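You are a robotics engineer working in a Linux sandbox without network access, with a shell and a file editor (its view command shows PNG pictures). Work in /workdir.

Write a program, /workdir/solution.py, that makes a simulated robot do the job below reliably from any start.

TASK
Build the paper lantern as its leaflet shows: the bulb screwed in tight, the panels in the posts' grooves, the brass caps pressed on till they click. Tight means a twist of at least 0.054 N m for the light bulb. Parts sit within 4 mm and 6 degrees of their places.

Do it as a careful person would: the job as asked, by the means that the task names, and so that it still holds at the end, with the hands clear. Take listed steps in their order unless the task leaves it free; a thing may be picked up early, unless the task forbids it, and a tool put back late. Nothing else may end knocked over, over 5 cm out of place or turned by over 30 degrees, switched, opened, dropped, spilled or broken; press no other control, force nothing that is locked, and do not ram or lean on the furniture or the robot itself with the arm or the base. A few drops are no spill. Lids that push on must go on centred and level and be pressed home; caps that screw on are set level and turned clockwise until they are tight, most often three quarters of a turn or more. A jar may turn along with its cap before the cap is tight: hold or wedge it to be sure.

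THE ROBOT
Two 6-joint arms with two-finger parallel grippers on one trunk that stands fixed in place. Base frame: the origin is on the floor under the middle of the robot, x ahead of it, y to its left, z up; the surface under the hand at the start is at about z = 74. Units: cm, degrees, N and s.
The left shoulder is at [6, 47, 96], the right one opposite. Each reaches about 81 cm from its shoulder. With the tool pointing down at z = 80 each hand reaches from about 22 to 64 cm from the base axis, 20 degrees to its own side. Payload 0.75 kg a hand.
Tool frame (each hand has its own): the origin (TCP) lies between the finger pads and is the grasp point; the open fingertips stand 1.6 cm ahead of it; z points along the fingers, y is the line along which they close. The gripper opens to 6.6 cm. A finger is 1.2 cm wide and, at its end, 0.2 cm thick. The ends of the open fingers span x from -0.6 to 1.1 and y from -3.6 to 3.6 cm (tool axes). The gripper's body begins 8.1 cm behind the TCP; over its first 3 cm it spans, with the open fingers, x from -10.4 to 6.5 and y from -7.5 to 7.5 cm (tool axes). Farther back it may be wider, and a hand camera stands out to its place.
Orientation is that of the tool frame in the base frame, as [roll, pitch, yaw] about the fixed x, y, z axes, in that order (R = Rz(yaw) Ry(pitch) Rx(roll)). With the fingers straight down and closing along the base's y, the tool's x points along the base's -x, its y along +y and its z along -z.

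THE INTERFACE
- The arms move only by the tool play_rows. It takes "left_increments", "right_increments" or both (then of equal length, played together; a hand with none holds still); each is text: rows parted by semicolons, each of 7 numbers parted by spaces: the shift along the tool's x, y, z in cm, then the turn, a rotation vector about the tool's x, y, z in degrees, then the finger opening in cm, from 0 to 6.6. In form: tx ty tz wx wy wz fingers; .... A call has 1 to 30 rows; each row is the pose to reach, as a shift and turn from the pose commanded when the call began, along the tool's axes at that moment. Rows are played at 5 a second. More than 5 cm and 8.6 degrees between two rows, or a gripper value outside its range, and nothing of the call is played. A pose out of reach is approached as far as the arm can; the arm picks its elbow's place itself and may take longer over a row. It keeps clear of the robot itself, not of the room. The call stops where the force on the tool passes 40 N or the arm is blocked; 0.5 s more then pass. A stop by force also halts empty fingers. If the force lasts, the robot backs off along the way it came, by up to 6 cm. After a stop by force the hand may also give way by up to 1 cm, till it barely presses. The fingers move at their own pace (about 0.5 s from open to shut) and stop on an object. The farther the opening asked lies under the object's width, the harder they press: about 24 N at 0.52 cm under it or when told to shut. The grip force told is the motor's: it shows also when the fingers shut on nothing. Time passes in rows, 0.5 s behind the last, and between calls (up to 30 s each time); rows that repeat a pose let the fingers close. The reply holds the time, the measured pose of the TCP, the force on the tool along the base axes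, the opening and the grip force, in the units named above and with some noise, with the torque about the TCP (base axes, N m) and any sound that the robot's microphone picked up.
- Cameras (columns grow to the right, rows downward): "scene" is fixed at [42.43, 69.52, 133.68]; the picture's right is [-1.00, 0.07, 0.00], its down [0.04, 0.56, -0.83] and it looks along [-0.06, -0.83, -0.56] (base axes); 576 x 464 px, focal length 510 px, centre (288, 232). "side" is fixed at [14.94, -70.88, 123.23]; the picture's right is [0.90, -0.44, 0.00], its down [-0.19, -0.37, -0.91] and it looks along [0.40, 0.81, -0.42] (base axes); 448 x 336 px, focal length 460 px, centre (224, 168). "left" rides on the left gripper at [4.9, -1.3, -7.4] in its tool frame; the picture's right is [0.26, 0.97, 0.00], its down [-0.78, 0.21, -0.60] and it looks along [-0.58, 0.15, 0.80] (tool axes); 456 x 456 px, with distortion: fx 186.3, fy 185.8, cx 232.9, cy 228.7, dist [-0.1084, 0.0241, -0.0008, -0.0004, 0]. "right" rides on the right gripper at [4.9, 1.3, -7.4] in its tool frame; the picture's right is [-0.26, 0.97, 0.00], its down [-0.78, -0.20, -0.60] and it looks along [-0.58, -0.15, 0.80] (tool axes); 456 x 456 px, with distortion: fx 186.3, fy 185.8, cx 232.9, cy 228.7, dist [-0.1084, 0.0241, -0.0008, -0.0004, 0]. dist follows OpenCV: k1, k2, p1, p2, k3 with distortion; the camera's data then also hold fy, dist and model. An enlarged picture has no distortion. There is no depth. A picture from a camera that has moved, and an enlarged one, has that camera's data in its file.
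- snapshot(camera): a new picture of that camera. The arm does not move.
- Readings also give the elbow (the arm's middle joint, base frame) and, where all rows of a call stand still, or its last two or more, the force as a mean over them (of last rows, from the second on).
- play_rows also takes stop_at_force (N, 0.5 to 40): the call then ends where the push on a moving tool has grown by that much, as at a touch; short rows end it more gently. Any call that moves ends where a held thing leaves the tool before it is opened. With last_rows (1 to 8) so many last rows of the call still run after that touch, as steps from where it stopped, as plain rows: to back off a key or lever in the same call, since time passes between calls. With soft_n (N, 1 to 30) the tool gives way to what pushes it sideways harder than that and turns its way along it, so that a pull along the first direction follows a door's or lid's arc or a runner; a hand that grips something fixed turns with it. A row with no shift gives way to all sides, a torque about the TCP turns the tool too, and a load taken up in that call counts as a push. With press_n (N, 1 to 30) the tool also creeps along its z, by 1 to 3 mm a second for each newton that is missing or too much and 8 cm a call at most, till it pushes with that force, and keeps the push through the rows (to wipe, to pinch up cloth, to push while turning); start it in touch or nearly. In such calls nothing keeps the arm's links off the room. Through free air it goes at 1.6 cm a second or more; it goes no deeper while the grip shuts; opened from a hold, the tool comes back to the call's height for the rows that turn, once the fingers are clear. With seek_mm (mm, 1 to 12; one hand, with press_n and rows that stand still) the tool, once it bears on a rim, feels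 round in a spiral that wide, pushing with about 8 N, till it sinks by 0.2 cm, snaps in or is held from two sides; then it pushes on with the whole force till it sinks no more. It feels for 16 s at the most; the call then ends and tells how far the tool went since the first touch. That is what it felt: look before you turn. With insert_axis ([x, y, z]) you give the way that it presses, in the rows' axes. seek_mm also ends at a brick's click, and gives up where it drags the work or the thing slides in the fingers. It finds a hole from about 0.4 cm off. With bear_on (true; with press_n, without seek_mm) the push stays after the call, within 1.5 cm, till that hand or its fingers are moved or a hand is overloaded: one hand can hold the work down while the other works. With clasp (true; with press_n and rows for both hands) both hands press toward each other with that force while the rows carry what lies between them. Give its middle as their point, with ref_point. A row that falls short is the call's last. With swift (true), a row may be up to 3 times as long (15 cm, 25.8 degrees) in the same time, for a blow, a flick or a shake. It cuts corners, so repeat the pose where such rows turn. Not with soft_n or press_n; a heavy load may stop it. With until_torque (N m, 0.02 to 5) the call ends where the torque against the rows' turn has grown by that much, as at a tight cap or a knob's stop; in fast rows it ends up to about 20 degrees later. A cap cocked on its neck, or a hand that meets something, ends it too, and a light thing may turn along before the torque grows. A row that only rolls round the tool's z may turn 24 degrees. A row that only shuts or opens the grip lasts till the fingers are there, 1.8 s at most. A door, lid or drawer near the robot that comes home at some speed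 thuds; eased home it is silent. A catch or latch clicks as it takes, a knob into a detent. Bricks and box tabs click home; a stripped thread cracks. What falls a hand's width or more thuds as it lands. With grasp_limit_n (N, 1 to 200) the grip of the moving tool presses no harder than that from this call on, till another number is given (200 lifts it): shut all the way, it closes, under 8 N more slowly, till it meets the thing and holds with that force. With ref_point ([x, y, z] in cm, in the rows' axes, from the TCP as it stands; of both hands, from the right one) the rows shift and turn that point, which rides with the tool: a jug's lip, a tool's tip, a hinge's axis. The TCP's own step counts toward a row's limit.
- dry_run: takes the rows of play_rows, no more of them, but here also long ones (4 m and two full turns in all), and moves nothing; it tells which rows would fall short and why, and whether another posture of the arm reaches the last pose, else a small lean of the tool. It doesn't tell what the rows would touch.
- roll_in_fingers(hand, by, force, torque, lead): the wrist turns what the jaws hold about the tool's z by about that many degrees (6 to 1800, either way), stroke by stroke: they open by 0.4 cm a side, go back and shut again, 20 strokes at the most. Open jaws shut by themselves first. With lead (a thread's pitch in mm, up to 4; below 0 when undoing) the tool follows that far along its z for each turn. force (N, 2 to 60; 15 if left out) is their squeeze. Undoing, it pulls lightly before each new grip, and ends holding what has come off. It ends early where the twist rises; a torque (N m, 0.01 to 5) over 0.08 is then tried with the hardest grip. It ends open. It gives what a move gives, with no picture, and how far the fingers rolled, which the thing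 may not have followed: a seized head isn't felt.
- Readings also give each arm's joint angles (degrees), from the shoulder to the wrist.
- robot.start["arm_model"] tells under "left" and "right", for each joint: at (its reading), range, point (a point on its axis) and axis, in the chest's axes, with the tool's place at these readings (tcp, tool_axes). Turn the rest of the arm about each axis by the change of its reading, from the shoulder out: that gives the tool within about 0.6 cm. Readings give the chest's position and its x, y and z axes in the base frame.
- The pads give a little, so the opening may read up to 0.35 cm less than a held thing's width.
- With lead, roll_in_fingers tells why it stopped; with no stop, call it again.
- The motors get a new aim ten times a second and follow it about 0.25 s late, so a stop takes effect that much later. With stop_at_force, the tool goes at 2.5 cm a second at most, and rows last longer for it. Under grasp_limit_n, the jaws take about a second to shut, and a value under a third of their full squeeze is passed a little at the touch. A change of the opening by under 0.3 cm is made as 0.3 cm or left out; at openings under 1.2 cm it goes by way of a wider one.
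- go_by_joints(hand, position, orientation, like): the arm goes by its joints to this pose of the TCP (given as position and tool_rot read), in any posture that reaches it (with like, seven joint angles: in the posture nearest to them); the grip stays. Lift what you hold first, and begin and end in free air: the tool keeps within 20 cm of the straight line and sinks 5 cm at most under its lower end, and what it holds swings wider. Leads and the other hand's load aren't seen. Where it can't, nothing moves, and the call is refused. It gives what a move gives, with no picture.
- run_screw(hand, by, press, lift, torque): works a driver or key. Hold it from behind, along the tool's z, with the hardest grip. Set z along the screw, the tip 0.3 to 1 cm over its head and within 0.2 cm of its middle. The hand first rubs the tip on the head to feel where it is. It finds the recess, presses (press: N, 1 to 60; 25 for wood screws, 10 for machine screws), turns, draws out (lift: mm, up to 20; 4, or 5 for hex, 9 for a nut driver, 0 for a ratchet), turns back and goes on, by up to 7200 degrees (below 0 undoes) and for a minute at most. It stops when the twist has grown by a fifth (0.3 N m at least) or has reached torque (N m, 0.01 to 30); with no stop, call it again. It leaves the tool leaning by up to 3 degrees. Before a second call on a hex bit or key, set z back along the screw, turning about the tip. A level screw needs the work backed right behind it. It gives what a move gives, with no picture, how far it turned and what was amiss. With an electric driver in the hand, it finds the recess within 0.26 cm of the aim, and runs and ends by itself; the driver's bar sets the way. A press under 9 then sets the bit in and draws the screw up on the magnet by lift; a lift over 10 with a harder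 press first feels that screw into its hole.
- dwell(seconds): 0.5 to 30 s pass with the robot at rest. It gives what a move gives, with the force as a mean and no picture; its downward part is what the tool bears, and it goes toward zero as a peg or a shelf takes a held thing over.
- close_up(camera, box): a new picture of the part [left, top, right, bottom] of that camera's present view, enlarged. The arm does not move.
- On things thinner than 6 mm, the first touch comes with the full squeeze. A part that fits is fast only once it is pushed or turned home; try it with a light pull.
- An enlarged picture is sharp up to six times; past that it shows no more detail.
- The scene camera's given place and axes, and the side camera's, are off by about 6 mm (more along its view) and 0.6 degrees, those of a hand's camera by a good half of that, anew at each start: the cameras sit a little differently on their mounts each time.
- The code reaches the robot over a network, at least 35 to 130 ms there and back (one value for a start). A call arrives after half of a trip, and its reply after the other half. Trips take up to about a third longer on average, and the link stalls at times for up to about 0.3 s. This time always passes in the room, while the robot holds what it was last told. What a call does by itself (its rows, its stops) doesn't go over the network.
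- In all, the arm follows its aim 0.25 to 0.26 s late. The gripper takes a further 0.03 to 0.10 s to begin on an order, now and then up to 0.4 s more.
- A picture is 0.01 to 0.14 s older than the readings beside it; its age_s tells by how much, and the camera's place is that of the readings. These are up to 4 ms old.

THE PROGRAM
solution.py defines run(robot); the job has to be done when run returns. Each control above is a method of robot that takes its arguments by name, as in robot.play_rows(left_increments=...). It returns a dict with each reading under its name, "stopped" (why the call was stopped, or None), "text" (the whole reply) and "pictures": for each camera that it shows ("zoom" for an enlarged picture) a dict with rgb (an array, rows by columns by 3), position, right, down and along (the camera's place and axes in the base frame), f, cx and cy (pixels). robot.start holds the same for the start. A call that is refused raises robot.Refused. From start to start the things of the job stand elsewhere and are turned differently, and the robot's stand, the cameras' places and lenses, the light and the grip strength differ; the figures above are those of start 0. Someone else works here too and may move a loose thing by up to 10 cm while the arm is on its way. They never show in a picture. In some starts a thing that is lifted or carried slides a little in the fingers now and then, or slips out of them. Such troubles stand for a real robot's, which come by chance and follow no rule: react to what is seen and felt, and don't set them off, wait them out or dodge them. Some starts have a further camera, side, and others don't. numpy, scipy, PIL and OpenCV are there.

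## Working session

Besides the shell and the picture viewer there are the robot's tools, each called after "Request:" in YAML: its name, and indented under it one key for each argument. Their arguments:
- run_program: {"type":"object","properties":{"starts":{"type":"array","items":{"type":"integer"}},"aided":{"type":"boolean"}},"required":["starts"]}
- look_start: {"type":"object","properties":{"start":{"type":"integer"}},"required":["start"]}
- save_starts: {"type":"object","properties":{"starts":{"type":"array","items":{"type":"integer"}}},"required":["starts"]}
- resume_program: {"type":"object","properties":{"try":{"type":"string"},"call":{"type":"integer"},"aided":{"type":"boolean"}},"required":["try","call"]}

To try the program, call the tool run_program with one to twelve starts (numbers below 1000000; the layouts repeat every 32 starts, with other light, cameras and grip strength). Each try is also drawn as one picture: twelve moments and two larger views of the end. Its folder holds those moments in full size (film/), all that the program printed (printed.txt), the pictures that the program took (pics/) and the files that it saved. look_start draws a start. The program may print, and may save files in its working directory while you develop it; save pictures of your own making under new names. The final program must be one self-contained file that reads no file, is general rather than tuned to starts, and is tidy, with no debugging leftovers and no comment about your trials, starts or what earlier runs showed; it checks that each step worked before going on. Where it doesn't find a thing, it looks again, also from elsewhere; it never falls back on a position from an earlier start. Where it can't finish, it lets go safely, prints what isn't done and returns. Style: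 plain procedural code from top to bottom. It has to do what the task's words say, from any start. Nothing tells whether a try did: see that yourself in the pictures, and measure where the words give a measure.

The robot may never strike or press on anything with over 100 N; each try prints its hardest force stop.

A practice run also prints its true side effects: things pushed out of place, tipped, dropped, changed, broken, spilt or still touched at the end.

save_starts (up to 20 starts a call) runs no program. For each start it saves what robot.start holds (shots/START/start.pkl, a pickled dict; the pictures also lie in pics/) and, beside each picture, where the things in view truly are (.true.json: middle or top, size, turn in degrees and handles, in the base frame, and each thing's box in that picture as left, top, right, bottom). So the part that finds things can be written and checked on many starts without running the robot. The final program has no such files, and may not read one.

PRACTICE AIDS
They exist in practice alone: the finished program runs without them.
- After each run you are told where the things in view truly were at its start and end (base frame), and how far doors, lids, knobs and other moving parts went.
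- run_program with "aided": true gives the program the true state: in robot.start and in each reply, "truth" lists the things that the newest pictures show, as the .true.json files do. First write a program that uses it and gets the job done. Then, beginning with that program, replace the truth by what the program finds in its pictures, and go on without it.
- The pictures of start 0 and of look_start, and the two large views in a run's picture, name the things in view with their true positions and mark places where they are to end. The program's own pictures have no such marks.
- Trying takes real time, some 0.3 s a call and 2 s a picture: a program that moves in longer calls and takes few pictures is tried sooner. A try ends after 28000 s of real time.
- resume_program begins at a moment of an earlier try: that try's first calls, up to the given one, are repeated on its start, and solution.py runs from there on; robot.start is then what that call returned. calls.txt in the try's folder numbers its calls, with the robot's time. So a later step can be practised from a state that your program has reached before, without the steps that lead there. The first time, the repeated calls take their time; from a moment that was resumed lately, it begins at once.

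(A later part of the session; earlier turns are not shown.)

```bash
cd /workdir && cat src/k_* src/l_* src/h_*
```

```text
# ---------------------------------------------------------------- a site where the arms can build
# The base seldom lies where all its sides can be reached. It is too heavy for an outstretched arm to
# lift, so it is slid to a better site, once what is in the way has been moved.

HOPELESS = 100.0


def imagine_built(cell, site, kind):
    """The cell as it will be, with the base at a site, when the parts of a kind have their turn."""
    trial = copy_of(cell)
    trial["poses"]["base"] = site
    for earlier in list(GOALS)[:list(GOALS).index(kind)]:
        for name, goals in zip(parts(cell, earlier), GOALS[earlier]):
            trial["poses"][name], trial["parents"][name] = goals[0], "base"
    return trial


def fitting_ease(cell, kind, sites, most):
    """For each site, how easily the posts or the panels get there, each to the seat that suits it."""
    names = parts(cell, kind)
    table = np.full((len(names), 4, len(sites)), -HOPELESS)
    for hand in HANDS:
        taking = np.array([ease_of_taking(cell, hand, name) for name in names])
        tried = np.where((taking >= np.sort(taking)[:, -60:-59]) | (most > 0), taking, -np.inf).max(0)
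        for k, goals in enumerate(GOALS[kind]):
            goals = goals if most else goals[:2]
            costs = np.tile(drop_costs(goals), len(sites))[:, None]
            there = ease(cell, hand, names[0], (sites[:, None] @ goals).reshape(-1, 4, 4), "held", tried - costs, RISE[kind], most)
            there = there.reshape(len(sites), len(goals), -1).max(1) - np.where(np.isfinite(tried), tried, 0)
            table[:, k] = np.maximum(table[:, k], (taking[:, None] + there).max(2))
    return np.max([table[range(len(names)), order].sum(0) for order in itertools.permutations(range(4), len(names))], 0)


def distances_to(bodies, sites):
    return gaps([(sites, SHAPES["base"]["boxes"])], box_list(bodies))


def body_of(cell, name):
    return [(pose_of(cell, name), shape_of(name)["boxes"])]


def fixed_bodies(cell):
    return cell["scenery"] + loose_bodies(cell, parts(cell, "base", *RESTS))


def base_path(cell, site):
    """Poses through which the base can slide to a site, clear of the racks and of as many loose parts as may be."""
    start, share = levelled(pose_of(cell, "base"), site[2, 3]), np.linspace(0, 1, 9)
    angle = wrap(heading(site[:3, 0]) - heading(start[:3, 0]), np.pi / 2)
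    early, late = np.clip(2 * share, 0, 1), np.clip(2 * share - 1, 0, 1)
    bow, paths, costs = 1 - np.abs(1 - 2 * share), [], []
    for aside in [np.zeros(3), *(3.5 * turn_z(all_round(8))[:, :3, 0])]:
        for moving, turning in ((share, share), (late, early), (early, late)):
            shifts = np.outer(moving, (site - start)[:3, 3] * (1, 1, 0)) + np.outer(bow, aside)
            paths.append(shift(*shifts.T) @ start @ turn_z(turning * angle))
            costs.append(np.linalg.norm(np.diff(shifts, axis=0), axis=1).sum() / 5)
    for bodies, cost in [(fixed_bodies(cell), 100)] + [(body_of(cell, name), RELAY_COST) for name in parts(cell, *RESTS)]:
        distances = distances_to(bodies, np.concatenate(paths)).reshape(len(paths), -1)
        needed = np.minimum(distances[:, [0, -1]].min(1) - 0.05, 1.0)
        costs += cost * (distances.min(1) < np.maximum(needed, 0)) - 0.3 * np.minimum(distances, 2).mean(1)
    return paths[np.argmin(costs)] if np.min(costs) < 50 else None


def sliding_grip(cell, path):
    """How many poses of a path the base can be slid through in one grip, and the ease, the hand and that grip."""
    options = []
    for hand in HANDS:
        scores = np.minimum.accumulate(ease(cell, hand, "base", path, "taken", ease_of_taking(cell, hand, "base"), 0.5))
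        options += [(k + 1, row.max(), hand, np.argmax(row)) for k, row in enumerate(scores) if row.max() > -np.inf]
    return max(options, default=(0, -np.inf, None, None))


def best_taking(cell, name):
    return max(ease_of_taking(cell, hand, name).max() for hand in HANDS)


def in_the_way(cell, path):
    """The loose parts that lie on the base's path, or that could no longer be taken with the lantern at its end."""
    names = []
    for name in parts(cell, *RESTS):
        distances = distances_to(body_of(cell, name), path)
        if distances[-1] < 0.8 or distances.min() < min(0.6, distances[0] - 0.1) or (
                best_taking(imagine_built(cell, path[-1], kind_of(name)), name) < min(-6, best_taking(cell, name) - 2)):
            names.append(name)
    return names


def best_clearing(cell, name, path):
    """The best move that takes a part off the base's path."""
    kept_free = dict(cell, reserved=[(pose, np.array([block(7.5, 7.5, 0, 3)])) for pose in path[::2]]
                     + [(path[-1], np.array([block(9, 9, 0, 20)], float))])
    goals = path[-1] @ np.concatenate(GOALS[kind_of(name)])
    return best_relay(kept_free, name, goals, imagine_built(cell, path[-1], kind_of(name)))


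def site_eases(cell, site, stuck):
    """The eases of all that is to be done with the lantern at a site. Those that are soon worked out come first."""
    for name in stuck:
        yield best_taking(imagine_built(cell, site, kind_of(name)), name) / 2
    clear, path = copy_of(cell), base_path(cell, site)
    yield -10 * HOPELESS * (path is None)
    if path is None:
        return
    for name in in_the_way(cell, path):
        yield best_clearing(cell, name, path)[0] if name == "frame" else best_taking(cell, name) - RELAY_COST
        del clear["poses"][name]
    for name in set(parts(clear, *RESTS)) - set(stuck):
        yield best_taking(imagine_built(clear, site, kind_of(name)), name) / 2
    if not np.allclose(site, pose_of(cell, "base")):
        yield -RELAY_COST - np.linalg.norm((path[-1] - path[0])[:3, 3]) / 8 - HOPELESS * (sliding_grip(clear, path)[0] < 3)
    over = site @ shift(0, 0, BULB_TIGHT + 6.5)
    yield -HOPELESS * (max(free_stroke(imagine_built(clear, site, "bulb"), hand, over)[0] for hand in HANDS) < 50 * DEG)
    for kind in ("panel", "post"):
        yield fitting_ease(imagine_built(clear, site, kind), kind, site[None], 1200)[0]


def likely_sites(cell):
    """The sites at which the base has room, with a rough ease for each."""
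    sites = (shift(*table_spots(cell, 1.5).T)[:, None] @ turn_z(all_round(6, np.pi / 2))).reshape(-1, 4, 4)
    nearest = apply(inverse(pose_of(cell, "racks")) @ sites, np.c_[7 * CORNERS, np.zeros(4)])[..., 0].min(1)
    sites = np.r_[[pose_of(cell, "base")], sites[(nearest > TABLE_EDGE) & (distances_to(fixed_bodies(cell), sites) > 0.9)]]
    upright = (sites @ shift(0, 0, BULB_TIGHT + 5.5))[:, None] @ tool_turn(all_round(3), 0)
    scores = np.max([reach_ease(cell, hand, upright, 1, 35 * DEG).max(1) for hand in HANDS], 0)
    sites, scores = sites[np.isfinite(scores)], scores[np.isfinite(scores)]
    for name in parts(cell, *RESTS):
        cost = 20 if name == "frame" else RELAY_COST if best_taking(cell, name) > -np.inf else HOPELESS
        scores -= cost * np.clip((3 - distances_to(body_of(cell, name), sites)) / 2, 0, 1)
    unbuilt = imagine_built(cell, shift(0, 0, -50), "panel")
    scores += np.concatenate([fitting_ease(unbuilt, "panel", sites[k:k + 200], 0) for k in range(0, len(sites), 200)])
    return sites, scores + RELAY_COST * np.isclose(sites, pose_of(cell, "base")).all((1, 2))


def choose_site(cell):
    """Tries the likely sites, those unlike the ones tried before first, till no better one is to be expected."""
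    sites, scores = likely_sites(cell)
    stuck = [name for name in parts(cell, *RESTS) if best_taking(cell, name) == -np.inf]
    best, best_ease, likeness = pose_of(cell, "base"), -10 * HOPELESS, np.zeros(len(sites))
    for count in range(min(len(sites), 300)):
        k = np.argmax(scores - likeness)
        if scores.max() - 7 < best_ease or (count > 14 and best_ease > -HOPELESS):
            break
        total = 0
        for term in site_eases(cell, sites[k], stuck):
            total += max(term, -10 * HOPELESS if term > -np.inf else -HOPELESS)
            if total < best_ease:
                break
        if total > best_ease:
            best, best_ease = sites[k], total
        turns = np.abs(wrap(heading(sites[:, :3, 0]) - heading(sites[k, :3, 0]), np.pi / 2))
        likeness = np.maximum(likeness, 6 * (np.linalg.norm(sites[:, :2, 3] - sites[k, :2, 3], axis=1) + 10 * turns < 4))
        scores[k] = -np.inf
    return best


def clear_path(cell, path):
    for _ in range(16):
        locate_lost(cell)
        names = [name for name in parts(cell, *GOALS) if holder_of(cell, name)] or in_the_way(cell, path)
        if not names:
            return
        (score, hand, grip, place), name = max(((best_clearing(cell, name, path), name) for name in names),
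                                               key=lambda move: move[0][0])
        insist(score > -np.inf, f"{name} cannot be moved out of the way")
        if holder_of(cell, name):
            put_down(cell, hand, place)
        else:
            pick_up(cell, hand, name, grip)


def path_length(path):
    """How far a corner of the base is from where the path would bring it."""
    return np.linalg.norm(apply(path[-1], FRAME_HOLES) - apply(path[0], FRAME_HOLES), axis=1).max()


def watch_base(cell, against):
    loosen(cell, "base", doubt((0.15, 0.15, 0.1), (1, 1, 7)))
    return sharpen(cell, "base", against, FRAME_HOLES, 0.1, ["base"], rounds=2)["base"] or find_turned(cell)


def slide_base(cell, path):
    """Takes the base by its socket and draws it along a path. The hand bears its weight, or it would not turn."""
    count, _, hand, grip = sliding_grip(cell, path)
    insist(count > 1, "the base is out of reach")
    take_hold(cell, hand, "base", grip)
    make_room(cell, hand, posture(shoulder(cell, hand), tool_for(cell, hand, path[:count])))
    ease_in(cell, hand, (path[0], 0 * Z))
    site, pull = path[-1], np.zeros(3)
    for _ in range(7):
        path = base_path(cell, site) if watch_base(cell, hand) else None
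        count = 0 if path is None or path_length(path) < 0.5 else sliding_grip(cell, path)[0]
        if count < 2:
            break
        path = path[1:count if path_length(path) < 7 else min(count, 5)]
        if ease_in(cell, hand, *[(shift(*pull) @ place, 0 * Z) for place in path])["stopped"]:
            break
        pull = np.clip(pull / 2 + (path[-1] - pose_of(cell, "base"))[:3, 3] * (0.7, 0.7, 0), -1.5, 1.5)
    place = levelled(pose_of(cell, "base"), site[2, 3])
    ease_in(cell, hand, (place, -WEIGHT["base"] * Z))
    let_go(cell, hand, place, resting_doubt("base", place, 0.4, 4))
    if not (sharpen(cell, "base", None, FRAME_HOLES, 0.05, ["base"], rounds=3)["base"] or find_turned(cell)):
        lose(cell, "base")


def set_base(cell, site):
    """Brings the base to the site, or as near to it as a few grips do."""
    for _ in range(4):
        locate_lost(cell)
        path = base_path(cell, site)
        insist(path is not None, "the base cannot be slid to its site")
        clear_path(cell, path)
        if path_length(path) < 0.9:
            return
        if np.allclose(path[0], pose_of(cell, "base"), atol=0.3):
            slide_base(cell, path)
    locate_lost(cell)


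# ---------------------------------------------------------------- the job

SETTERS = {"bulb": set_bulb, "post": set_post, "panel": set_panel, "frame": set_top_frame, "cap": set_cap}


def park(cell):
    for hand in HANDS:
        travel(cell, hand, PARKED[hand], opening=None if cell["arms"][hand]["holds"] else 6.6)


def find(cell, names):
    missing = find_parts(cell, [name for name in names if name not in cell["poses"]])
    insist(not missing, " and ".join(missing) + " not found")


def survey(cell):
    """Finds the kit, and learns from the base where the hands and the cameras really are."""
    persist(cell, find, ["base"])
    for camera in fixed_cameras(cell):
        look(cell, camera, ["base"], round_about(corners_of(cell, "base"), 3))
    persist(cell, find, ["racks"])
    set_scenery(cell)
    fill_racks(cell)
    for hand in HANDS:
        persist(cell, calibrate, hand)
        travel(cell, hand, PARKED[hand])
    persist(cell, locate_racks)
    persist(cell, read_grooves)
    park(cell)
    persist(cell, check_places, ["base"])
    persist(cell, find, KIT)


def next_pair(cell, kind):
    """Which part to fit next and where, so that the others can still be fitted; seats far from the arms come first."""
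    names = [name for name in KIT if kind_of(name) == kind and name not in cell["fitted"].values()]
    seats = [k for k in range(len(GOALS[kind])) if (kind, k) not in cell["fitted"]]
    for name in names:
        if holder_of(cell, name):
            return name, cell["bound for"]
    goals = [seat(cell, local) for local in GOALS[kind]]
    moves = {(name, k): best_move(cell, name, goals[k], drop_costs(goals[k]), RISE[kind]) for name in names for k in seats}
    floor = -3 * RELAY_COST if kind in RESTS else -40
    pairs = max((list(zip(names, order)) for order in itertools.permutations(seats)),
                key=lambda pairs: sum(max(moves[pair][0], floor) for pair in pairs))
    name, cell["bound for"] = max(pairs, key=lambda pair: max(moves[pair][0], -100) / 3 + np.linalg.norm(
        goals[pair[1]][0, :2, 3] - SHOULDER[moves[pair][1]][:2, 3]) * (kind == "post"))
    return name, cell["bound for"]


def is_seated(cell, name, k):
    """Looks whether a part that has been let go of is at its seat."""
    kind, parent, points = kind_of(name), cell["parents"][name], shape_of(name)["boxes"][0]
    seen = (sharpen(cell, name, parent, points, 0.1, [parent, name])[name]
            or sharpen(cell, name, parent, points, 0.1, [parent, name], nearest_free_hand(cell, name))[name])
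    if not seen:
        lose(cell, name)
    offset = inverse(on_frame(cell, GOALS[kind][k][0]) if kind == "cap" else seat(cell, GOALS[kind][k][0])) @ pose_of(cell, name)
    return bool(seen) and np.linalg.norm(offset[:3, 3]) < (0.7 if kind in LYING else 0.4) and offset[2, 2] > np.cos(10 * DEG)


def fit_next(cell, kind):
    locate_lost(cell)
    name, k = next_pair(cell, kind)
    SETTERS[kind](cell, name, k)
    insist(is_seated(cell, name, k), f"{name} is not at its seat")
    cell["fitted"][kind, k] = name


def back_off(cell):
    """Opens empty hands and takes the hands out of close quarters."""
    for hand in HANDS:
        arm, tool = cell["arms"][hand], pose_of(cell, hand)
        if gaps(arm_at(cell, hand, joints(cell, hand)[None]), room(cell))[0] < 1:
            if not arm["holds"]:
                set_fingers(cell, hand, min(6.6, max(arm["opening"], arm["width"] + 1.2)))
            go_straight(cell, hand, shift(0, 0, 2) @ tool if arm["holds"] else tool @ shift(0, 0, -3))


def put_back(cell, kinds):
    """Puts a part of these kinds that a hand holds back where it came from."""
    for hand in HANDS:
        name = cell["arms"][hand]["holds"]
        if name and kind_of(name) in kinds:
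            pose, parent = cell["rested"][name]
            put_down(cell, hand, pose_of(cell, parent) @ pose)


def persist(cell, step, *arguments):
    """Does a step, and begins it again where it meets trouble. Gives what the step gives."""
    for attempt in range(7):
        try:
            if attempt:
                back_off(cell)
            if attempt in (2, 4):
                put_back(cell, RESTS)
            return step(cell, *arguments)
        except (RuntimeError, cell["robot"].Refused) as trouble:
            print(f"Trouble: {trouble}.")
    raise RuntimeError("a step has failed again and again")


def build(cell, done):
    for hand in HANDS:
        restate_aim(cell, hand)
    set_scenery(cell)
    park(cell)
    survey(cell)
    persist(cell, set_base, choose_site(cell))
    for kind, seats in GOALS.items():
        for _ in seats:
            persist(cell, fit_next, kind)
            if kind == "cap":
                persist(cell, press_cap, list(cell["fitted"].values())[-1])
        if kind == "bulb":
            persist(cell, screw_bulb)
        done.append(kind)


def run(robot):
    cell, done = start_cell(robot), []
    for stage, arguments in ((build, [done]), (put_back, [SHAPES]), (back_off, []), (park, [])):
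        try:
            stage(cell, *arguments)
        except (RuntimeError, robot.Refused) as trouble:
            print(f"Stopped: {trouble}.")
    left = [kind for kind in GOALS if kind not in done]
    print("Not done: " + ", ".join(left) + "." if left else "The lantern is built.")


# ---------------------------------------------------------------- ways to hold the parts
# A grip is a pose of the tool in the part's axes. A cap that is taken askew turns as the fingers
# shut, so each grip has a second pose for when it is held. Ease is the opposite of cost.

BACK, SPARE, LIFT = 4.5, 0.9, 4.5
SLANT = {"bulb": 0.55, "cap": 0.12}


def grip_set(kind, grips, cost, width, squeeze=200, held=None):
    body = [(grips, np.concatenate([body_boxes(hand) for hand in HANDS]))]
    keep = gaps(body, box_list([(np.eye(4), SHAPES[kind]["boxes"])])) > 0.7
    return {"taken": grips[keep], "held": (grips if held is None else held)[keep], "cost": cost[keep],
            "width": (width + 0 * cost)[keep], "squeeze": squeeze}


def base_grips():
    azimuth, lean = combinations(all_round(24), np.arange(0, 46, 15) * DEG)
    low_edge = FINGER_TIP * np.cos(lean) + 0.6 * np.sin(lean)
    grips = shift(0, 0, BASE_TOP + 0.4 + low_edge) @ tool_turn(azimuth, lean) @ shift(-0.3, 0, 0)
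    grips[:, :2, 3] -= 0.5 * grips[:, :2, 2]
    return grip_set("base", grips, (lean / (35 * DEG)) ** 2, 3.15)


def post_grips():
    height, azimuth, lean = combinations([8, 9.5, 11, 12.5, 14], all_round(4), np.arange(-60, 71, 10) * DEG)
    cost = ((height - 9) / 4) ** 2 + ((np.abs(lean) - 40 * DEG) / (30 * DEG)) ** 2 + 1.0 * (lean <= 0)
    return grip_set("post", shift(0, 0, height) @ tool_turn(azimuth, lean) @ shift(-0.3, 0, 0), cost, 1.6)


def panel_grips():
    along, azimuth, lean = combinations(np.arange(-3.75, 3.8, 0.75), all_round(2), np.arange(-70, 71, 10) * DEG)
    grips = turn_z(azimuth) @ shift(along, 0, PANEL_HEIGHT - 0.3) @ tool_turn(0, lean) @ shift(-0.3, 0, 0)
    return grip_set("panel", grips, (along / 3.5) ** 2 + (lean / (60 * DEG)) ** 2 + 0.5 * (lean < -20 * DEG), 0.5)


def frame_grips():
    azimuth, lean = combinations(all_round(2), np.arange(-30, 61, 10) * DEG)
    grips = shift(0, 0, HANDLE_TOP - 0.6) @ tool_turn(azimuth, lean) @ shift(-0.3, 0, 0)
    return grip_set("frame", grips, ((lean - 15 * DEG) / (35 * DEG)) ** 2, 1.22)


def round_grips(kind, heights, skews, pull):
    """Grips all round a body of revolution; and, for one that lies, grips that are askew to it."""
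    leans = np.arange(-130, 131, 10) * DEG
    sideways = all_round(24)[np.abs(np.sin(all_round(24))) < SLANT[kind]]
    height, azimuth, lean, skew = np.c_[combinations(heights, all_round(24), leans, [0]),
                                        combinations(heights, sideways, leans, np.array(skews) * DEG)]
    width = 2 * np.interp(height + 0.5, *SHAPES[kind]["profile"].T[::-1]) + 2 * np.abs(skew)
    return shift(0, 0, height), skew, tool_turn(azimuth, lean) @ shift(-0.3, 0, -pull), width


def cap_grips():
    middle, skew, grips, width = round_grips("cap", [1.3], np.r_[-120:-14:15, 15:121:15], 0.95)
    endways = np.abs(skew) > 50 * DEG
    return grip_set("cap", middle @ turn_x(skew) @ grips, (wrap(skew, np.pi / 2) / (20 * DEG)) ** 2 + 2 * endways,
                    np.where(endways, 2.7 + 0.4 * np.abs(np.cos(skew)), width),
                    held=middle @ turn_x(endways * np.sign(skew) * np.pi / 2) @ grips)


def bulb_grips():
    middle, skew, grips, width = round_grips("bulb", [1.0, 2.5, 3.9, 5.3], [-30, -15, 15, 30], 0.4)
    cost = (skew / (15 * DEG)) ** 2 + ((middle[:, 2, 3] - 4.8) / 2.5) ** 2
    return grip_set("bulb", middle @ turn_x(skew) @ grips, cost, width, 12)


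GRIPS = {"base": base_grips(), "post": post_grips(), "panel": panel_grips(), "frame": frame_grips(),
         "cap": cap_grips(), "bulb": bulb_grips()}


def clearance(cell, hand, tools, opening, fixed):
    """The room that an arm has at these tool poses. The fingertips may come right down to the table."""
    base = shoulder(cell, hand)
    bodies = arm_bodies(hand, link_poses(base, posture(base, tools)), opening)
    lowered = np.concatenate([shift(0, 0, -0.8) @ fixed[0][:1], fixed[0][1:]]), fixed[1]
    return np.minimum(gaps(bodies[:-2], fixed, 2.0) - 0.5, gaps(bodies[-2:], lowered, 1.5))


def reach_ease(cell, hand, tools, rise, least_elbow):
    """How far from the limits of its joints an arm is at these tool poses, above them and behind them."""
    qs = posture(shoulder(cell, hand), np.array([tools, shift(0, 0, rise) @ tools, tools @ shift(0, 0, -BACK)]))
    bend = np.minimum(joint_room(qs), qs[..., 2] - least_elbow).min(0) / DEG
    lean = np.arccos(np.clip(-tools[..., 2, 2], -1, 1)) / DEG
    return np.where((bend > 1) & (lean < 78), -(np.maximum(15 - bend, 0) / 8) ** 2 - (lean / 70) ** 4, -np.inf)


def ease(cell, hand, name, places, state, before, rise=LIFT, most=1200):
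    """For each place of a part and each grip, how easily a hand comes and goes there, added to an ease before.

    Only the most promising are tried for room; with most = 0, what stands in the way is disregarded.
    """
    grips, widths = GRIPS[kind_of(name)][state], GRIPS[kind_of(name)]["width"]
    if holder_of(cell, name):
        grips, widths = inverse(cell["poses"][name])[None], np.array([cell["arms"][hand]["width"]])
    result = np.zeros((len(places), len(grips))) + before
    slant, down = np.abs(places[:, 2, :3] @ grips[:, :3, 1].T), places[:, 2, :3] @ grips[:, :3, 2].T < -0.2
    place, grip = np.nonzero(np.isfinite(result) & down & (slant < (0.6 if len(grips) == 1 else SLANT.get(kind_of(name), 0.12))))
    tools = places[place] @ grips[grip]
    reach = reach_ease(cell, hand, tools, rise, 25 * DEG if state == "taken" else 35 * DEG)
    score = result[place, grip] + reach - (slant[place, grip] / 0.25) ** 2
    best = np.flatnonzero(np.isfinite(score))
    best = best[np.argsort(-score[best])[:most or None]]
    fixed, free = room(cell, [name]), np.full(len(best), 1.5)
    for up, back in ((0, 0), (0, 0.5), (0, 1), (0.33, 0), (0.66, 0), (1, 0)):
        if most and len(best):
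            passing = shift(0, 0, up * rise) @ tools[best] @ shift(0, 0, -back * BACK)
            free = np.minimum(free, clearance(cell, hand, passing, widths[grip[best]] + SPARE * (up == 0), fixed))
            best, free = best[free > 0.1], free[free > 0.1]
    result[:] = -np.inf
    result[place[best], grip[best]] = score[best] - (np.maximum(1.2 - free, 0) / 0.6) ** 2
    return result


def ease_of_taking(cell, hand, name):
    """For each grip, how easily a hand takes a part where it is. Grips like those tried before count less."""
    if holder_of(cell, name):
        return np.array([0 if holder_of(cell, name) == hand else -np.inf])
    grips, pose = GRIPS[kind_of(name)], pose_of(cell, name)
    repeats = sum(np.linalg.norm((pose @ grips["taken"] - tool) * (3, 3, 3, 1), axis=(1, 2)) < 2
                  for by, tool in cell["tried"] if by == hand and np.linalg.norm((tool - pose)[:3, 3]) < 15)
    return ease(cell, hand, name, pose[None], "taken", -grips["cost"] - 3 * repeats)[0]


def best_move(cell, name, places, costs=0, rise=LIFT):
    """The easiest way to carry a part to one of the places: its ease, the hand, the grip's and the place's index."""
    moves = []
    for hand in HANDS:
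        before = ease_of_taking(cell, hand, name) - np.reshape(costs, (-1, 1))
        scores = ease(cell, hand, name, places, "held", before, rise)
        place, grip = np.unravel_index(np.argmax(scores), scores.shape)
        moves.append((scores[place, grip], hand, grip, place))
    return max(moves, key=lambda move: move[0])


# ---------------------------------------------------------------- where the parts belong, in the base's axes

GROOVE_TOP = POST_TOP - BASE_TOP
OVER_PINS = GROOVE_TOP + 2.6
BULB_TIGHT, BULB_LEAD = 3.04, 0.28


def post_place(corner):
    """A post at a corner, its grooves facing its neighbours."""
    return shift(*PITCH * CORNERS[corner], HOLE_FLOOR) @ turn_z(np.pi + corner * np.pi / 2)


def panel_place(side, flip=0, along=0, across=0, height=0, swing=0, end=1):
    """A panel on a side. One of its ends is shifted toward its post and outward; the other swings out."""
    return (turn_z(side * np.pi / 2) @ shift(end * (PANEL_HALF + along), PITCH + across, BASE_TOP + height)
            @ turn_z(-end * swing) @ shift(-end * PANEL_HALF, 0, 0) @ turn_z(flip * np.pi))


# In the leaflet's order: for each seat of a kind, the poses at which a hand may let go of the part.
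GOALS = {"bulb": [shift(0, 0, SOCKET_TOP - 0.9) @ turn_z(all_round(24))],
         "post": [post_place(corner)[None] for corner in range(4)],
         "panel": [panel_place(side, np.arange(6) % 2, height=np.repeat([0, 2, 4], 2)) for side in range(4)],
         "frame": [shift(0, 0, POST_TOP) @ turn_z(all_round(4))],
         "cap": [shift(x, y, POST_TOP + PLATE) @ turn_z(all_round(24)) for x, y in PITCH * CORNERS]}
RISE = {"bulb": LIFT, "post": LIFT, "panel": OVER_PINS, "frame": LIFT, "cap": 3.0}


def seat(cell, local):
    """Carries a pose, or a stack of them, from the base's axes to the room's."""
    return pose_of(cell, "base") @ local


def drop_costs(goals):
    return goals[:, 2, 3] - goals[0, 2, 3]
```

```bash
cd /workdir && cat src/g_*
```

```text
# ---------------------------------------------------------------- finding the parts: by colour, then by edges

KIT = ["base", "bulb", "frame"] + [f"{kind} {k}" for kind in ("post", "panel", "cap") for k in (1, 2, 3, 4)]
DARK, ORANGE, BRASS, PALE, WHITE = range(5)
LEAST_MERIT = {"racks": 0.72, "base": 0.8, "frame": 0.8, "bulb": 0.8, "post": 0.8, "cap": 0.92}
LOOKALIKES = {"racks": ["racks"], "base": ["frame"], "frame": ["base"], "bulb": ["base", "panel"], "cap": ["cap"],
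              "post": ["post", "panel"]}
LYING = {"cap": shift(-1.35, 0, 0.85) @ turn_y(90 * DEG), "bulb": shift(-3.6, 0, 0.8) @ turn_y(79 * DEG)}


def grid_points(xs, ys, zs):
    return np.stack(combinations(xs, ys, zs), 1).astype(float)


def rim_points(x, y, z):
    points = grid_points(np.linspace(-x, x, 5), np.linspace(-y, y, 5), [z])
    return points[(np.abs(points[:, 0]) == x) | (np.abs(points[:, 1]) == y)]


def all_round(count, period=2 * np.pi):
    return np.arange(count) * period / count


def colour_pattern(kind):
    """How a part may rest on the table, and probes (points, colour, weight) that tell it by its colours.

    The very first point is one that must show its colour.
    """
    if kind == "base":
        return turn_z(all_round(9, np.pi / 2)), [
            (grid_points([0, -0.8, 0.8], [0, -0.8, 0.8], [4]), PALE, 0.4), (rim_points(6.4, 6.4, 1.6), DARK, 0.7),
            (rim_points(8.8, 8.8, 1.2), DARK, -0.4)]
    if kind == "frame":
        return turn_z(all_round(18, np.pi)), [
            (grid_points([0, -2.5, 2.5], [0], [4]), DARK, 0.3), (rim_points(5.9, 5.9, 0.6), DARK, 0.8),
            (rim_points(7.8, 7.8, 0.5), DARK, -0.4), (grid_points([-2, 2], [-2.4, 0, 2.4], [0]), DARK, -0.25)]
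    if kind == "racks":
        slots = [12, 16, 20, 24]
        return turn_z(np.arange(-6, 7, 2) * DEG), [
            (grid_points([0], [2.6, -2.6, 7.8, -7.8], [12, 3, 6, 9, 15, 16.8]), ORANGE, 0.7),
            (grid_points([0], [2.6, -2.6, 7.8, -7.8], [0.5, 18.6]), ORANGE, -0.1),
            (grid_points([-2.4, 0, 2.4], [-10.4, -5.2, 0, 5.2, 10.4], [6, 14]), ORANGE, -0.3),
            (np.r_[grid_points(slots, [2.2, 4.5, 6.8], [13.5]), grid_points(slots, [-0.1, 9.1], [4, 8, 12])], ORANGE, 0.6),
            (grid_points([10, 18, 26], [-1.8, 10.8], [6, 15]), ORANGE, -0.2)]
    if kind == "post":
        return np.r_[turn_z(all_round(60)) @ shift(-8, 0, 0.8) @ turn_y(90 * DEG), turn_z(all_round(6, np.pi / 2))], [
            (grid_points([0], [0], [8, 0.5, 3, 5.5, 10.5, 13, 15, 16.8]), ORANGE, 1.1),
            (np.r_[grid_points([0], [-2, 2], [1, 5, 10, 15]), grid_points([0], [0], [-1.5])], ORANGE, -0.6)]
    if kind == "bulb":
        return turn_z(all_round(24)) @ LYING[kind], [
            (np.r_[grid_points([0], [0], [3.6, 2.3, 6.6]), grid_points([0], [-1.1, 1.1], [3.6, 5.6])], WHITE, 1.0),
            (np.r_[grid_points([0], [-2.7, 2.7], [2, 5.5]), grid_points([0], [0], [-1, 8.8])], WHITE, -0.6),
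            (grid_points([0], [-1.3, 1.3], [0.4]), WHITE, -0.2)]
    return np.r_[turn_z(all_round(24)) @ LYING[kind], [np.eye(4)]], [
        (np.r_[grid_points([0], [0], [1.35, 0.4, 2.3]), grid_points([0], [-0.55, 0.55], [0.25, 1, 1.85])], BRASS, 1.1),
        (np.r_[grid_points([0], [-1.5, 1.5], [0.3, 1.3, 2.3]), grid_points([0], [0], [-0.9, 3.5])], BRASS, -0.6)]


def colour_layers(rgb):
    """Redness, yellowness and brightness, which shade changes little."""
    logs = np.log(cv2.GaussianBlur(rgb, (0, 0), 0.7).astype(np.float32) + 10)
    return np.array([logs[..., 0] - logs[..., 1], logs[..., 1] - logs[..., 2], logs.mean(2)])


def colour_maps(view):
    """For each colour of the kit, how much each pixel has it. They are judged against the wood of the table."""
    layers = colour_layers(view["rgb"])
    wood = (np.abs(layers[0] - 0.15) < 0.09) & (np.abs(layers[1] - 0.25) < 0.11) & (layers[2] > 4)
    table = np.median(layers[:, wood], axis=1) if wood.mean() > 0.03 else np.array([0.15, 0.25, 4.8])
    red, yellow, bright = layers - table[:, None, None]

    def over(value, softness):
        return np.clip(0.5 + value / softness, 0, 1)

    pale = over(-0.045 - red, 0.05) * over(-0.04 - yellow, 0.07)
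    return np.array([
        over(1.1 * red - yellow - 0.1, 0.06) * over(red + 0.125, 0.04) * over(0.07 - yellow, 0.1) * over(0.3 - bright, 0.4),
        over(red - 0.11, 0.07) * over(1.5 * red + 0.08 - yellow, 0.1) * over(yellow, 0.1),
        over(yellow - 1.5 * red - 0.15, 0.12) * over(yellow - 0.14, 0.1),
        pale * over(bright + 0.45, 0.3), pale * over(bright - 0.12, 0.25)])


def covered(cell, view, bodies):
    """Which pixels of an enlarged picture show one of the bodies."""
    pixels = grid_points(np.arange(1, view["size"][0], 3), np.arange(1, view["size"][1], 3), [1])
    ends = np.c_[(pixels[:, :2] - view["centre"]) / view["focal"], pixels[:, 2]] * 300
    hit = np.zeros(len(ends), bool)
    for body, boxes in bodies:
        camera = inverse(body) @ pose_of(cell, view["camera"])
        hit |= blocked(apply(camera, ends), camera[:3, 3], boxes)
    coarse = hit.reshape(len(range(1, view["size"][0], 3)), -1).T.astype(np.uint8)
    return cv2.resize(coarse, view["size"].tolist(), interpolation=cv2.INTER_NEAREST) > 0


def unexplained_colours(cell, view, kind):
    """The picture's colour maps without the known things that look like a kind of part."""
    known = [(pose_of(cell, name), shape_of(name)["boxes"]) for name in parts(cell, *LOOKALIKES[kind])
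             if name not in cell["lost"]]
    known = grown(known, 0.45) + grown(cell["scenery"][:2], 1.5) * (kind != "cap")
    return colour_maps(view) * ~covered(cell, view, known + [(pose, boxes[:1]) for pose, boxes in cell["scenery"][2:]] * (kind == "cap"))


def colour_at(cell, view, colour_map, points):
    """How much of a colour the picture shows at points of the room; nothing where they lie outside it."""
    seen = apply(inverse(pose_of(cell, view["camera"])), points)
    pixels = np.clip(to_pixels(view, seen) + 0.5, 0, view["size"] - 1).astype(int)
    return colour_map[pixels[..., 1], pixels[..., 0]] * inside_picture(view, seen, 0)


def colour_score(cell, view, maps, probes, poses):
    return sum(weight * colour_at(cell, view, maps[colour], apply(poses, points)).mean(-1)
               for points, colour, weight in probes)


def colour_guesses(cell, view, maps, kind, places):
    """Poses of a part at the places on the table, with how well each suits the picture's colours; best first."""
    rests, probes = colour_pattern(kind)
    middles = np.unique(apply(rests, probes[0][0][0]).round(), axis=0)
    places = places[colour_at(cell, view, maps[probes[0][1]], places[:, None] + middles).max(1) > 0.3]
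    scores = np.array([colour_score(cell, view, maps, probes, shift(*places.T) @ rest) for rest in rests])
    rest, place = np.unravel_index(np.argsort(-scores.ravel())[:6000], scores.shape)
    return shift(*places[place].T) @ rests[rest], scores[rest, place], places[place]


def enter_part(cell, camera, name, pose):
    """Enters a part about where a camera shows it."""
    if name == "base" and name in cell["poses"]:
        pose = max(pose @ turn_z(all_round(4)), key=lambda turned: turned[:3, 0] @ cell["poses"][name][:3, 0])
    corners = corners_of_shape(shape_of(name), pose)
    axes, error = inverse(pose) @ shift(*corners.mean(0)), min(0.3 + 0.05 * np.ptp(corners, axis=0).max(), 1.2)
    set_frame(cell, name, pose, doubt((8, 8, 0.02), (0.1, 0.1, 40), axes) + doubt(0.03, 2) * (kind_of(name) in LYING))
    rows = relation(cell, camera, name)[1]
    near = doubt((error, error, 50), (200, 200, 2 if name == "racks" else 9), axes)
    absorb(cell, rows, rows @ cell["doubt"] @ rows.T + PICTURE_DOUBT, np.linalg.inv(near))
    if kind_of(name) == "post":
        cell["unread"][name] = np.zeros(2)


def fill_racks(cell):
    for name, place in SLOTS.items():
        loose = doubt((0.15, 0.08, 0.03), (2, 0.15, 0.7)) if "panel" in name else doubt((0.08, 0.08, 0.03), (0.5, 0.5, 2))
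        set_frame(cell, name, place, loose, "racks")
    cell["unread"] = {post: np.zeros(2) for post in parts(cell, "post")}


def examine(cell, camera, name, guess, spot):
    """Takes a close picture of a guess, and enters the part if both its edges and its colours are there."""
    kind, corners = kind_of(name), corners_of_shape(shape_of(name), guess)
    view = take_view(cell, camera, round_about(np.r_[corners, corners + 15 * Z * (name == "racks")], 1.8))
    maps, probes = unexplained_colours(cell, view, kind), colour_pattern(kind)[1]
    steps = np.arange(-2, 2.1, 0.2) * (1.7 if name == "racks" else 1)
    places = grid_points(spot[0] + steps, spot[1] + steps, [TABLE])
    poses, scores, _ = colour_guesses(cell, view, maps, kind, places)
    poses, best, best_merit = poses[scores > max(0.3, scores.max(initial=0) - 0.4)], None, LEAST_MERIT[kind]
    for _ in range(12):
        if len(poses) == 0:
            break
        trial = copy_of(cell)
        enter_part(trial, camera, name, poses[0])
        quality = measure(trial, view, name, least_count=36) or 0
        merit = quality + 0.5 * colour_score(trial, view, maps, probes, pose_of(trial, name))
        middle = corners_of(trial, name).mean(0)[None] * (1, 1, 0) + TABLE * Z
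        if quality and merit > best_merit and free_places(trial, middle, 0.3, [name, *cell["lost"]], False)[0]:
            best, best_merit = trial, merit
        poses = poses[np.trace(poses[:, :3, :3] @ poses[0, :3, :3].T, axis1=1, axis2=2) < 1 + 2 * np.cos(20 * DEG)]
    if best and name == "racks":
        set_frame(cell, name, best["poses"][name], doubt((0.3, 0.3, 0.03), (0.1, 0.1, 1)))
    elif best:
        cell.update(best, arms=cell["arms"])
    return best is not None


def free_places(cell, places, radius, without, scenery=True):
    """Which places on the table have no known thing within a radius."""
    poses, halves = box_list(GROUND[1:] + cell["scenery"] * scenery + loose_bodies(cell, without))
    local = ((places[:, None, None] + 1.2 * Z - poses[:, None, :3, 3]) @ poses[:, :3, :3])[:, :, 0]
    return np.linalg.norm(np.maximum(np.abs(local) - halves, 0), axis=2).min(1) > radius


def search_view(cell, camera, missing, places):
    """Looks for the missing parts in one camera's picture of these places. Gives those that are still missing."""
    view = take_view(cell, camera, places)
    missing = list(missing)
    for kind in dict.fromkeys(kind_of(name) for name in missing):
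        poses, scores, spots = colour_guesses(cell, view, unexplained_colours(cell, view, kind), kind,
                                              places[free_places(cell, places, 0.5, missing)])
        left, misses = scores > 0.42, 0
        while left.any() and misses < 3 and kind in map(kind_of, missing):
            best, name = np.argmax(left), next(name for name in missing if kind_of(name) == kind)
            if examine(cell, camera, name, poses[best], spots[best]):
                missing.remove(name)
            else:
                misses += 1
            left &= np.linalg.norm(spots - spots[best], axis=1) > (2.4 if kind == "cap" else 5)
    return missing


def in_sight(cell, camera, points, name=None):
    """Which points, of the room or within a part, a camera sees, and not from too far."""
    pose = pose_of(cell, camera)
    seen = apply(inverse(pose), points)
    lens = cell["lenses"][camera]
    sighted = inside_picture(lens, seen, 20) & (np.linalg.norm(seen, axis=1) < lens["focal"][0] / 3.6)
    for body, boxes in screens(cell, camera, name):
        sighted &= ~blocked(apply(inverse(body), points), apply(inverse(body), pose[:3, 3]), boxes)
    return sighted


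def bench(cell):
    """The places on the table where a part of the kit may be."""
    if "racks" in cell["poses"]:
        return apply(pose_of(cell, "racks"), grid_points(np.arange(-9, 34, 0.5), np.arange(-46, 28, 0.5), [0]))
    return grid_points(np.arange(23, 72, 0.5), np.arange(-62, 48, 0.5), [TABLE])


def fixed_cameras(cell):
    return [camera for camera in cell["lenses"] if camera.split()[0] not in HANDS]


def free_hands(cell):
    return [hand for hand in HANDS if not cell["arms"][hand]["holds"]]


def nearest_free_hand(cell, name):
    middle = pose_of(cell, name)[:3, 3]
    return min(free_hands(cell), key=lambda hand: np.linalg.norm(pose_of(cell, hand)[:3, 3] - middle))


def find_parts(cell, missing, near=None, rounds=10):
    """Searches the table, or its part near a point, for parts. Gives those that were not found."""
    places = bench(cell)
    places = places if near is None else places[np.linalg.norm(places - near, axis=1) < 16]
    samples = cell["random"].permutation(places)[::20]
    samples = samples[free_places(cell, samples, 1, missing)] + Z
    unseen = np.ones(len(samples))
    cameras = fixed_cameras(cell) + [hand + " camera" for hand in HANDS if near is not None]
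    for turn in range((len(cameras) + rounds) * (len(samples) > 0)):
        if not missing:
            break
        if turn < len(cameras):
            camera = cameras[turn]
        else:
            target = samples[cell["random"].choice(len(samples), p=unseen / unseen.sum())]
            options = [(hand, q) for hand in free_hands(cell) for q in viewpoints(cell, hand, target, (28, 48), 4, count=20)]
            if not options:
                continue
            hand, q = max(options, key=lambda option: unseen @ in_sight(
                imagine_at(cell, *option), option[0] + " camera", samples))
            if not go_look(cell, hand, q):
                continue
            camera = hand + " camera"
        sighted = in_sight(cell, camera, samples)
        if sighted.any():
            unseen[sighted] *= 0.15 if turn >= len(cameras) else 0.5
            missing = search_view(cell, camera, missing, places[cKDTree(samples[sighted]).query(places)[0] < 5])
    return missing


def locate_racks(cell):
    """Looks at the row of posts from its side, which tells best where the racks are, and enters what stands in them."""
    rack = pose_of(cell, "racks")
    fronts = apply(rack, grid_points([-1.5], [-10, -5, 0, 5, 10], [3, 10, 19]))

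    def worth(option):
        trial, camera = imagine_at(cell, *option), option[0] + " camera"
        sight = unit(fronts.mean(0) - pose_of(trial, camera)[:3, 3])
        return in_sight(trial, camera, fronts).mean() + 0.5 * sight @ rack[:3, 0] - joint_travel(cell, *option) / 600

    options = [(hand, q) for hand in HANDS for q in viewpoints(cell, hand, fronts.mean(0), (26, 42), 4.5)]
    hand, q = max(options, key=worth, default=(None, None))
    insist(hand and go_look(cell, hand, q), "no free way")
    trial = dict(copy_of(cell), scenery=[])
    for name in ["racks", *SLOTS]:
        del trial["poses"][name]
    insist(examine(trial, hand + " camera", "racks", rack, rack[:3, 3]), "the racks are not seen")
    fill_racks(trial)
    set_scenery(trial)
    shown = round_about(np.concatenate([corners_of(trial, name) for name in SLOTS]), 1)
    seen = look(trial, hand + " camera", list(SLOTS), shown)
    insist(sum((seen[post] or 0) > 0.55 for post in parts(trial, "post")) >= 3, "the posts are not seen")
    cell.update(trial, arms=cell["arms"])
    for camera in fixed_cameras(cell):
        look(cell, camera, list(SLOTS), shown)


def is_at(cell, name, pose, parent):
    """Looks whether a lost part is at this pose on a parent, and enters it there if so."""
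    lost = {key: cell[key][name] for key in ("poses", "parents", "lost")}
    set_frame(cell, name, pose, doubt(0.15, 2), parent)
    points = shape_of(name)["boxes"][0]
    for helper in (None, nearest_free_hand(cell, name)):
        if (sharpen(cell, name, parent, points, 0.05, [name], helper, rounds=2)[name] or 0) > 0.6:
            return True
        set_frame(cell, name, pose, doubt(0.15, 2), parent)
    for key, value in lost.items():
        cell[key][name] = value
    return False


def find_turned(cell):
    """Looks whether the base is still about where it was, but turned, and enters it so if it is."""
    inner = apply(pose_of(cell, "base"), rim_points(6, 6, BASE_TOP + 0.2))
    for camera in sorted(cell["lenses"], key=lambda camera: -in_sight(cell, camera, inner, "base").mean())[:2]:
        view, trials = take_view(cell, camera, round_about(corners_of(cell, "base"), 3.5)), []
        for angle in np.arange(-45, 31, 15) * DEG:
            trial = copy_of(cell)
            turn_frame(trial, "base", angle)
            loosen(trial, "base", doubt((0.4, 0.4, 0.02), (0.1, 0.1, 6)))
            trials.append((measure(trial, view, "base", least_count=220) or 0, trial))
        quality, trial = max(trials, key=lambda option: option[0])
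        if quality > 0.52:
            cell.update(trial, arms=cell["arms"])
            cell["lost"].pop("base", None)
            return True
    return False


def locate_lost(cell):
    """Seeks each lost part where it last rested, near where it was lost, and then anywhere."""
    for name, spot in list(cell["lost"].items()):
        if not (find_turned(cell) if name == "base" else name in cell["rested"] and is_at(cell, name, *cell["rested"][name])):
            insist(kind_of(name) in LOOKALIKES and not (find_parts(cell, [name], spot, 5) and find_parts(cell, [name])),
                   f"{name} is not found")
        if name in cell["unread"]:
            read_grooves(cell)


def check_places(cell, names):
    """Looks with the fixed cameras whether parts are still where they were, and seeks those that are not."""
    for name in names:
        points, quality = round_about(corners_of(cell, name), 1.5), None
        inner = (corners_of(cell, name) + corners_of(cell, name).mean(0)) / 2
        for camera in fixed_cameras(cell):
            if not quality and in_sight(cell, camera, inner, name).mean() > 0.7:
                quality = look(cell, camera, [name], points)[name]
        if quality == 0:
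            lose(cell, name)
    locate_lost(cell)


def set_scenery(cell):
    """Keeps the arms off what is no part of the job: the leaflets behind the kit and the other kits beside it."""
    if "racks" not in cell["poses"]:
        cell["scenery"], cell["ceiling"] = [], [(np.eye(4), np.array([((22, -90, 70), (90, 90, 93)),
                                                                       ((66, -90, 70), (90, 90, 108))], float))]
        return
    rack = pose_of(cell, "racks")
    leaning = np.array([((0, -50, 0), (12, 70, 34))], float)
    cell["scenery"] = [(rack @ shift(33.7, 0, 0) @ turn_y(28 * DEG), leaning),
                       (rack @ shift(28, -120, 0) @ turn_y(28 * DEG), leaning),
                       (rack, np.array([((-1, -110, 0), (20, -43.2, 8.6)), ((-2, -110, 0), (20.7, -42.7, 1.7)),
                                        ((-9, -110, 0), (-1, -53, 5)), ((-1.8, -36.6, 0), (2.7, -32.5, 2)),
                                        ((2.5, 15.2, 0), (26, 38, 5.5)), ((-9, 32, 0), (34, 90, 12))], float))]
    cell["ceiling"] = []


# ---------------------------------------------------------------- which way the posts' grooves face
# Of two opposite sides of a post, just one is grooved. So each side that is seen tells about one axis.

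def sides_in_view(cell, view, name):
    """For each side of a post, rows of three pixels: on its middle line and on the strips beside a groove there."""
    pose, _, _, hiding = sighting(cell, view["camera"], name)
    sides = []
    for turn in turn_z(all_round(4)):
        side = pose @ turn
        points = edge_samples(view, GROOVE_LINE, side, [(turn.T @ body, boxes) for body, boxes in grown(hiding, 0.4)])[0]
        eye = inverse(side)[:3, 3]
        width = 0.6 * np.cos(heading(eye)) * view["focal"][0] / np.linalg.norm(eye - 9 * Z)
        points = points[np.full(len(points), width > 4 and abs(heading(eye)) < 55 * DEG)]
        sides.append(to_pixels(view, apply(side, points[:, None] + np.outer((0, -0.55, 0.55), Y))))
    return sides


def note_grooves(cell, view, name):
    """Adds a picture's evidence on a post's grooves; with enough of it, turns the post's axes to face them."""
    signs, red = cell["unread"][name].copy(), np.log(cv2.GaussianBlur(view["rgb"], (0, 0), 0.7)[..., 0] + 10.0)
    for k, pixels in enumerate(sides_in_view(cell, view, name)):
        if len(pixels):
            columns, rows = np.clip(pixels + 0.5, 0, view["size"] - 1).astype(int).T
            darker = np.median((red[rows[1:], columns[1:]] - red[rows[0], columns[0]]).min(0))
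            signs[k % 2] += np.clip((darker - 0.22) / 0.18, -1, 1) * min(len(pixels) / 25, 1) * (1 if k < 2 else -1)
    cell["unread"][name] = signs
    if np.abs(signs).min() > 0.7:
        turn_frame(cell, name, heading(np.sign(signs)) - np.pi / 4)
        del cell["unread"][name]


def read_grooves(cell):
    for _ in range(8):
        posts = list(cell["unread"])
        if not posts:
            return
        shown = round_about(np.concatenate([corners_of(cell, post) for post in posts]), 0.5)
        options = [(hand, q) for hand in free_hands(cell) for q in viewpoints(cell, hand, shown.mean(0), (16, 36), 3, count=25)]
        worth = []
        for hand, q in options:
            trial = imagine_at(cell, hand, q)
            view = imagine_view(trial, hand + " camera", shown)
            news = [min(len(pixels) / 30, 1) for post in posts for k, pixels in enumerate(sides_in_view(trial, view, post))
                    if abs(cell["unread"][post][k % 2]) <= 0.7]
            worth.append(sum(news) - joint_travel(cell, hand, q) / 200)
        hand, q = options[np.argmax(worth)] if options else (None, None)
        if hand and go_look(cell, hand, q):
            view = take_view(cell, hand + " camera", shown)
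            for post in [post for post in posts if measure(cell, view, post, leeway_of(cell, post))]:
                note_grooves(cell, view, post)
    insist(not cell["unread"], "the grooves of the posts are not seen")
```

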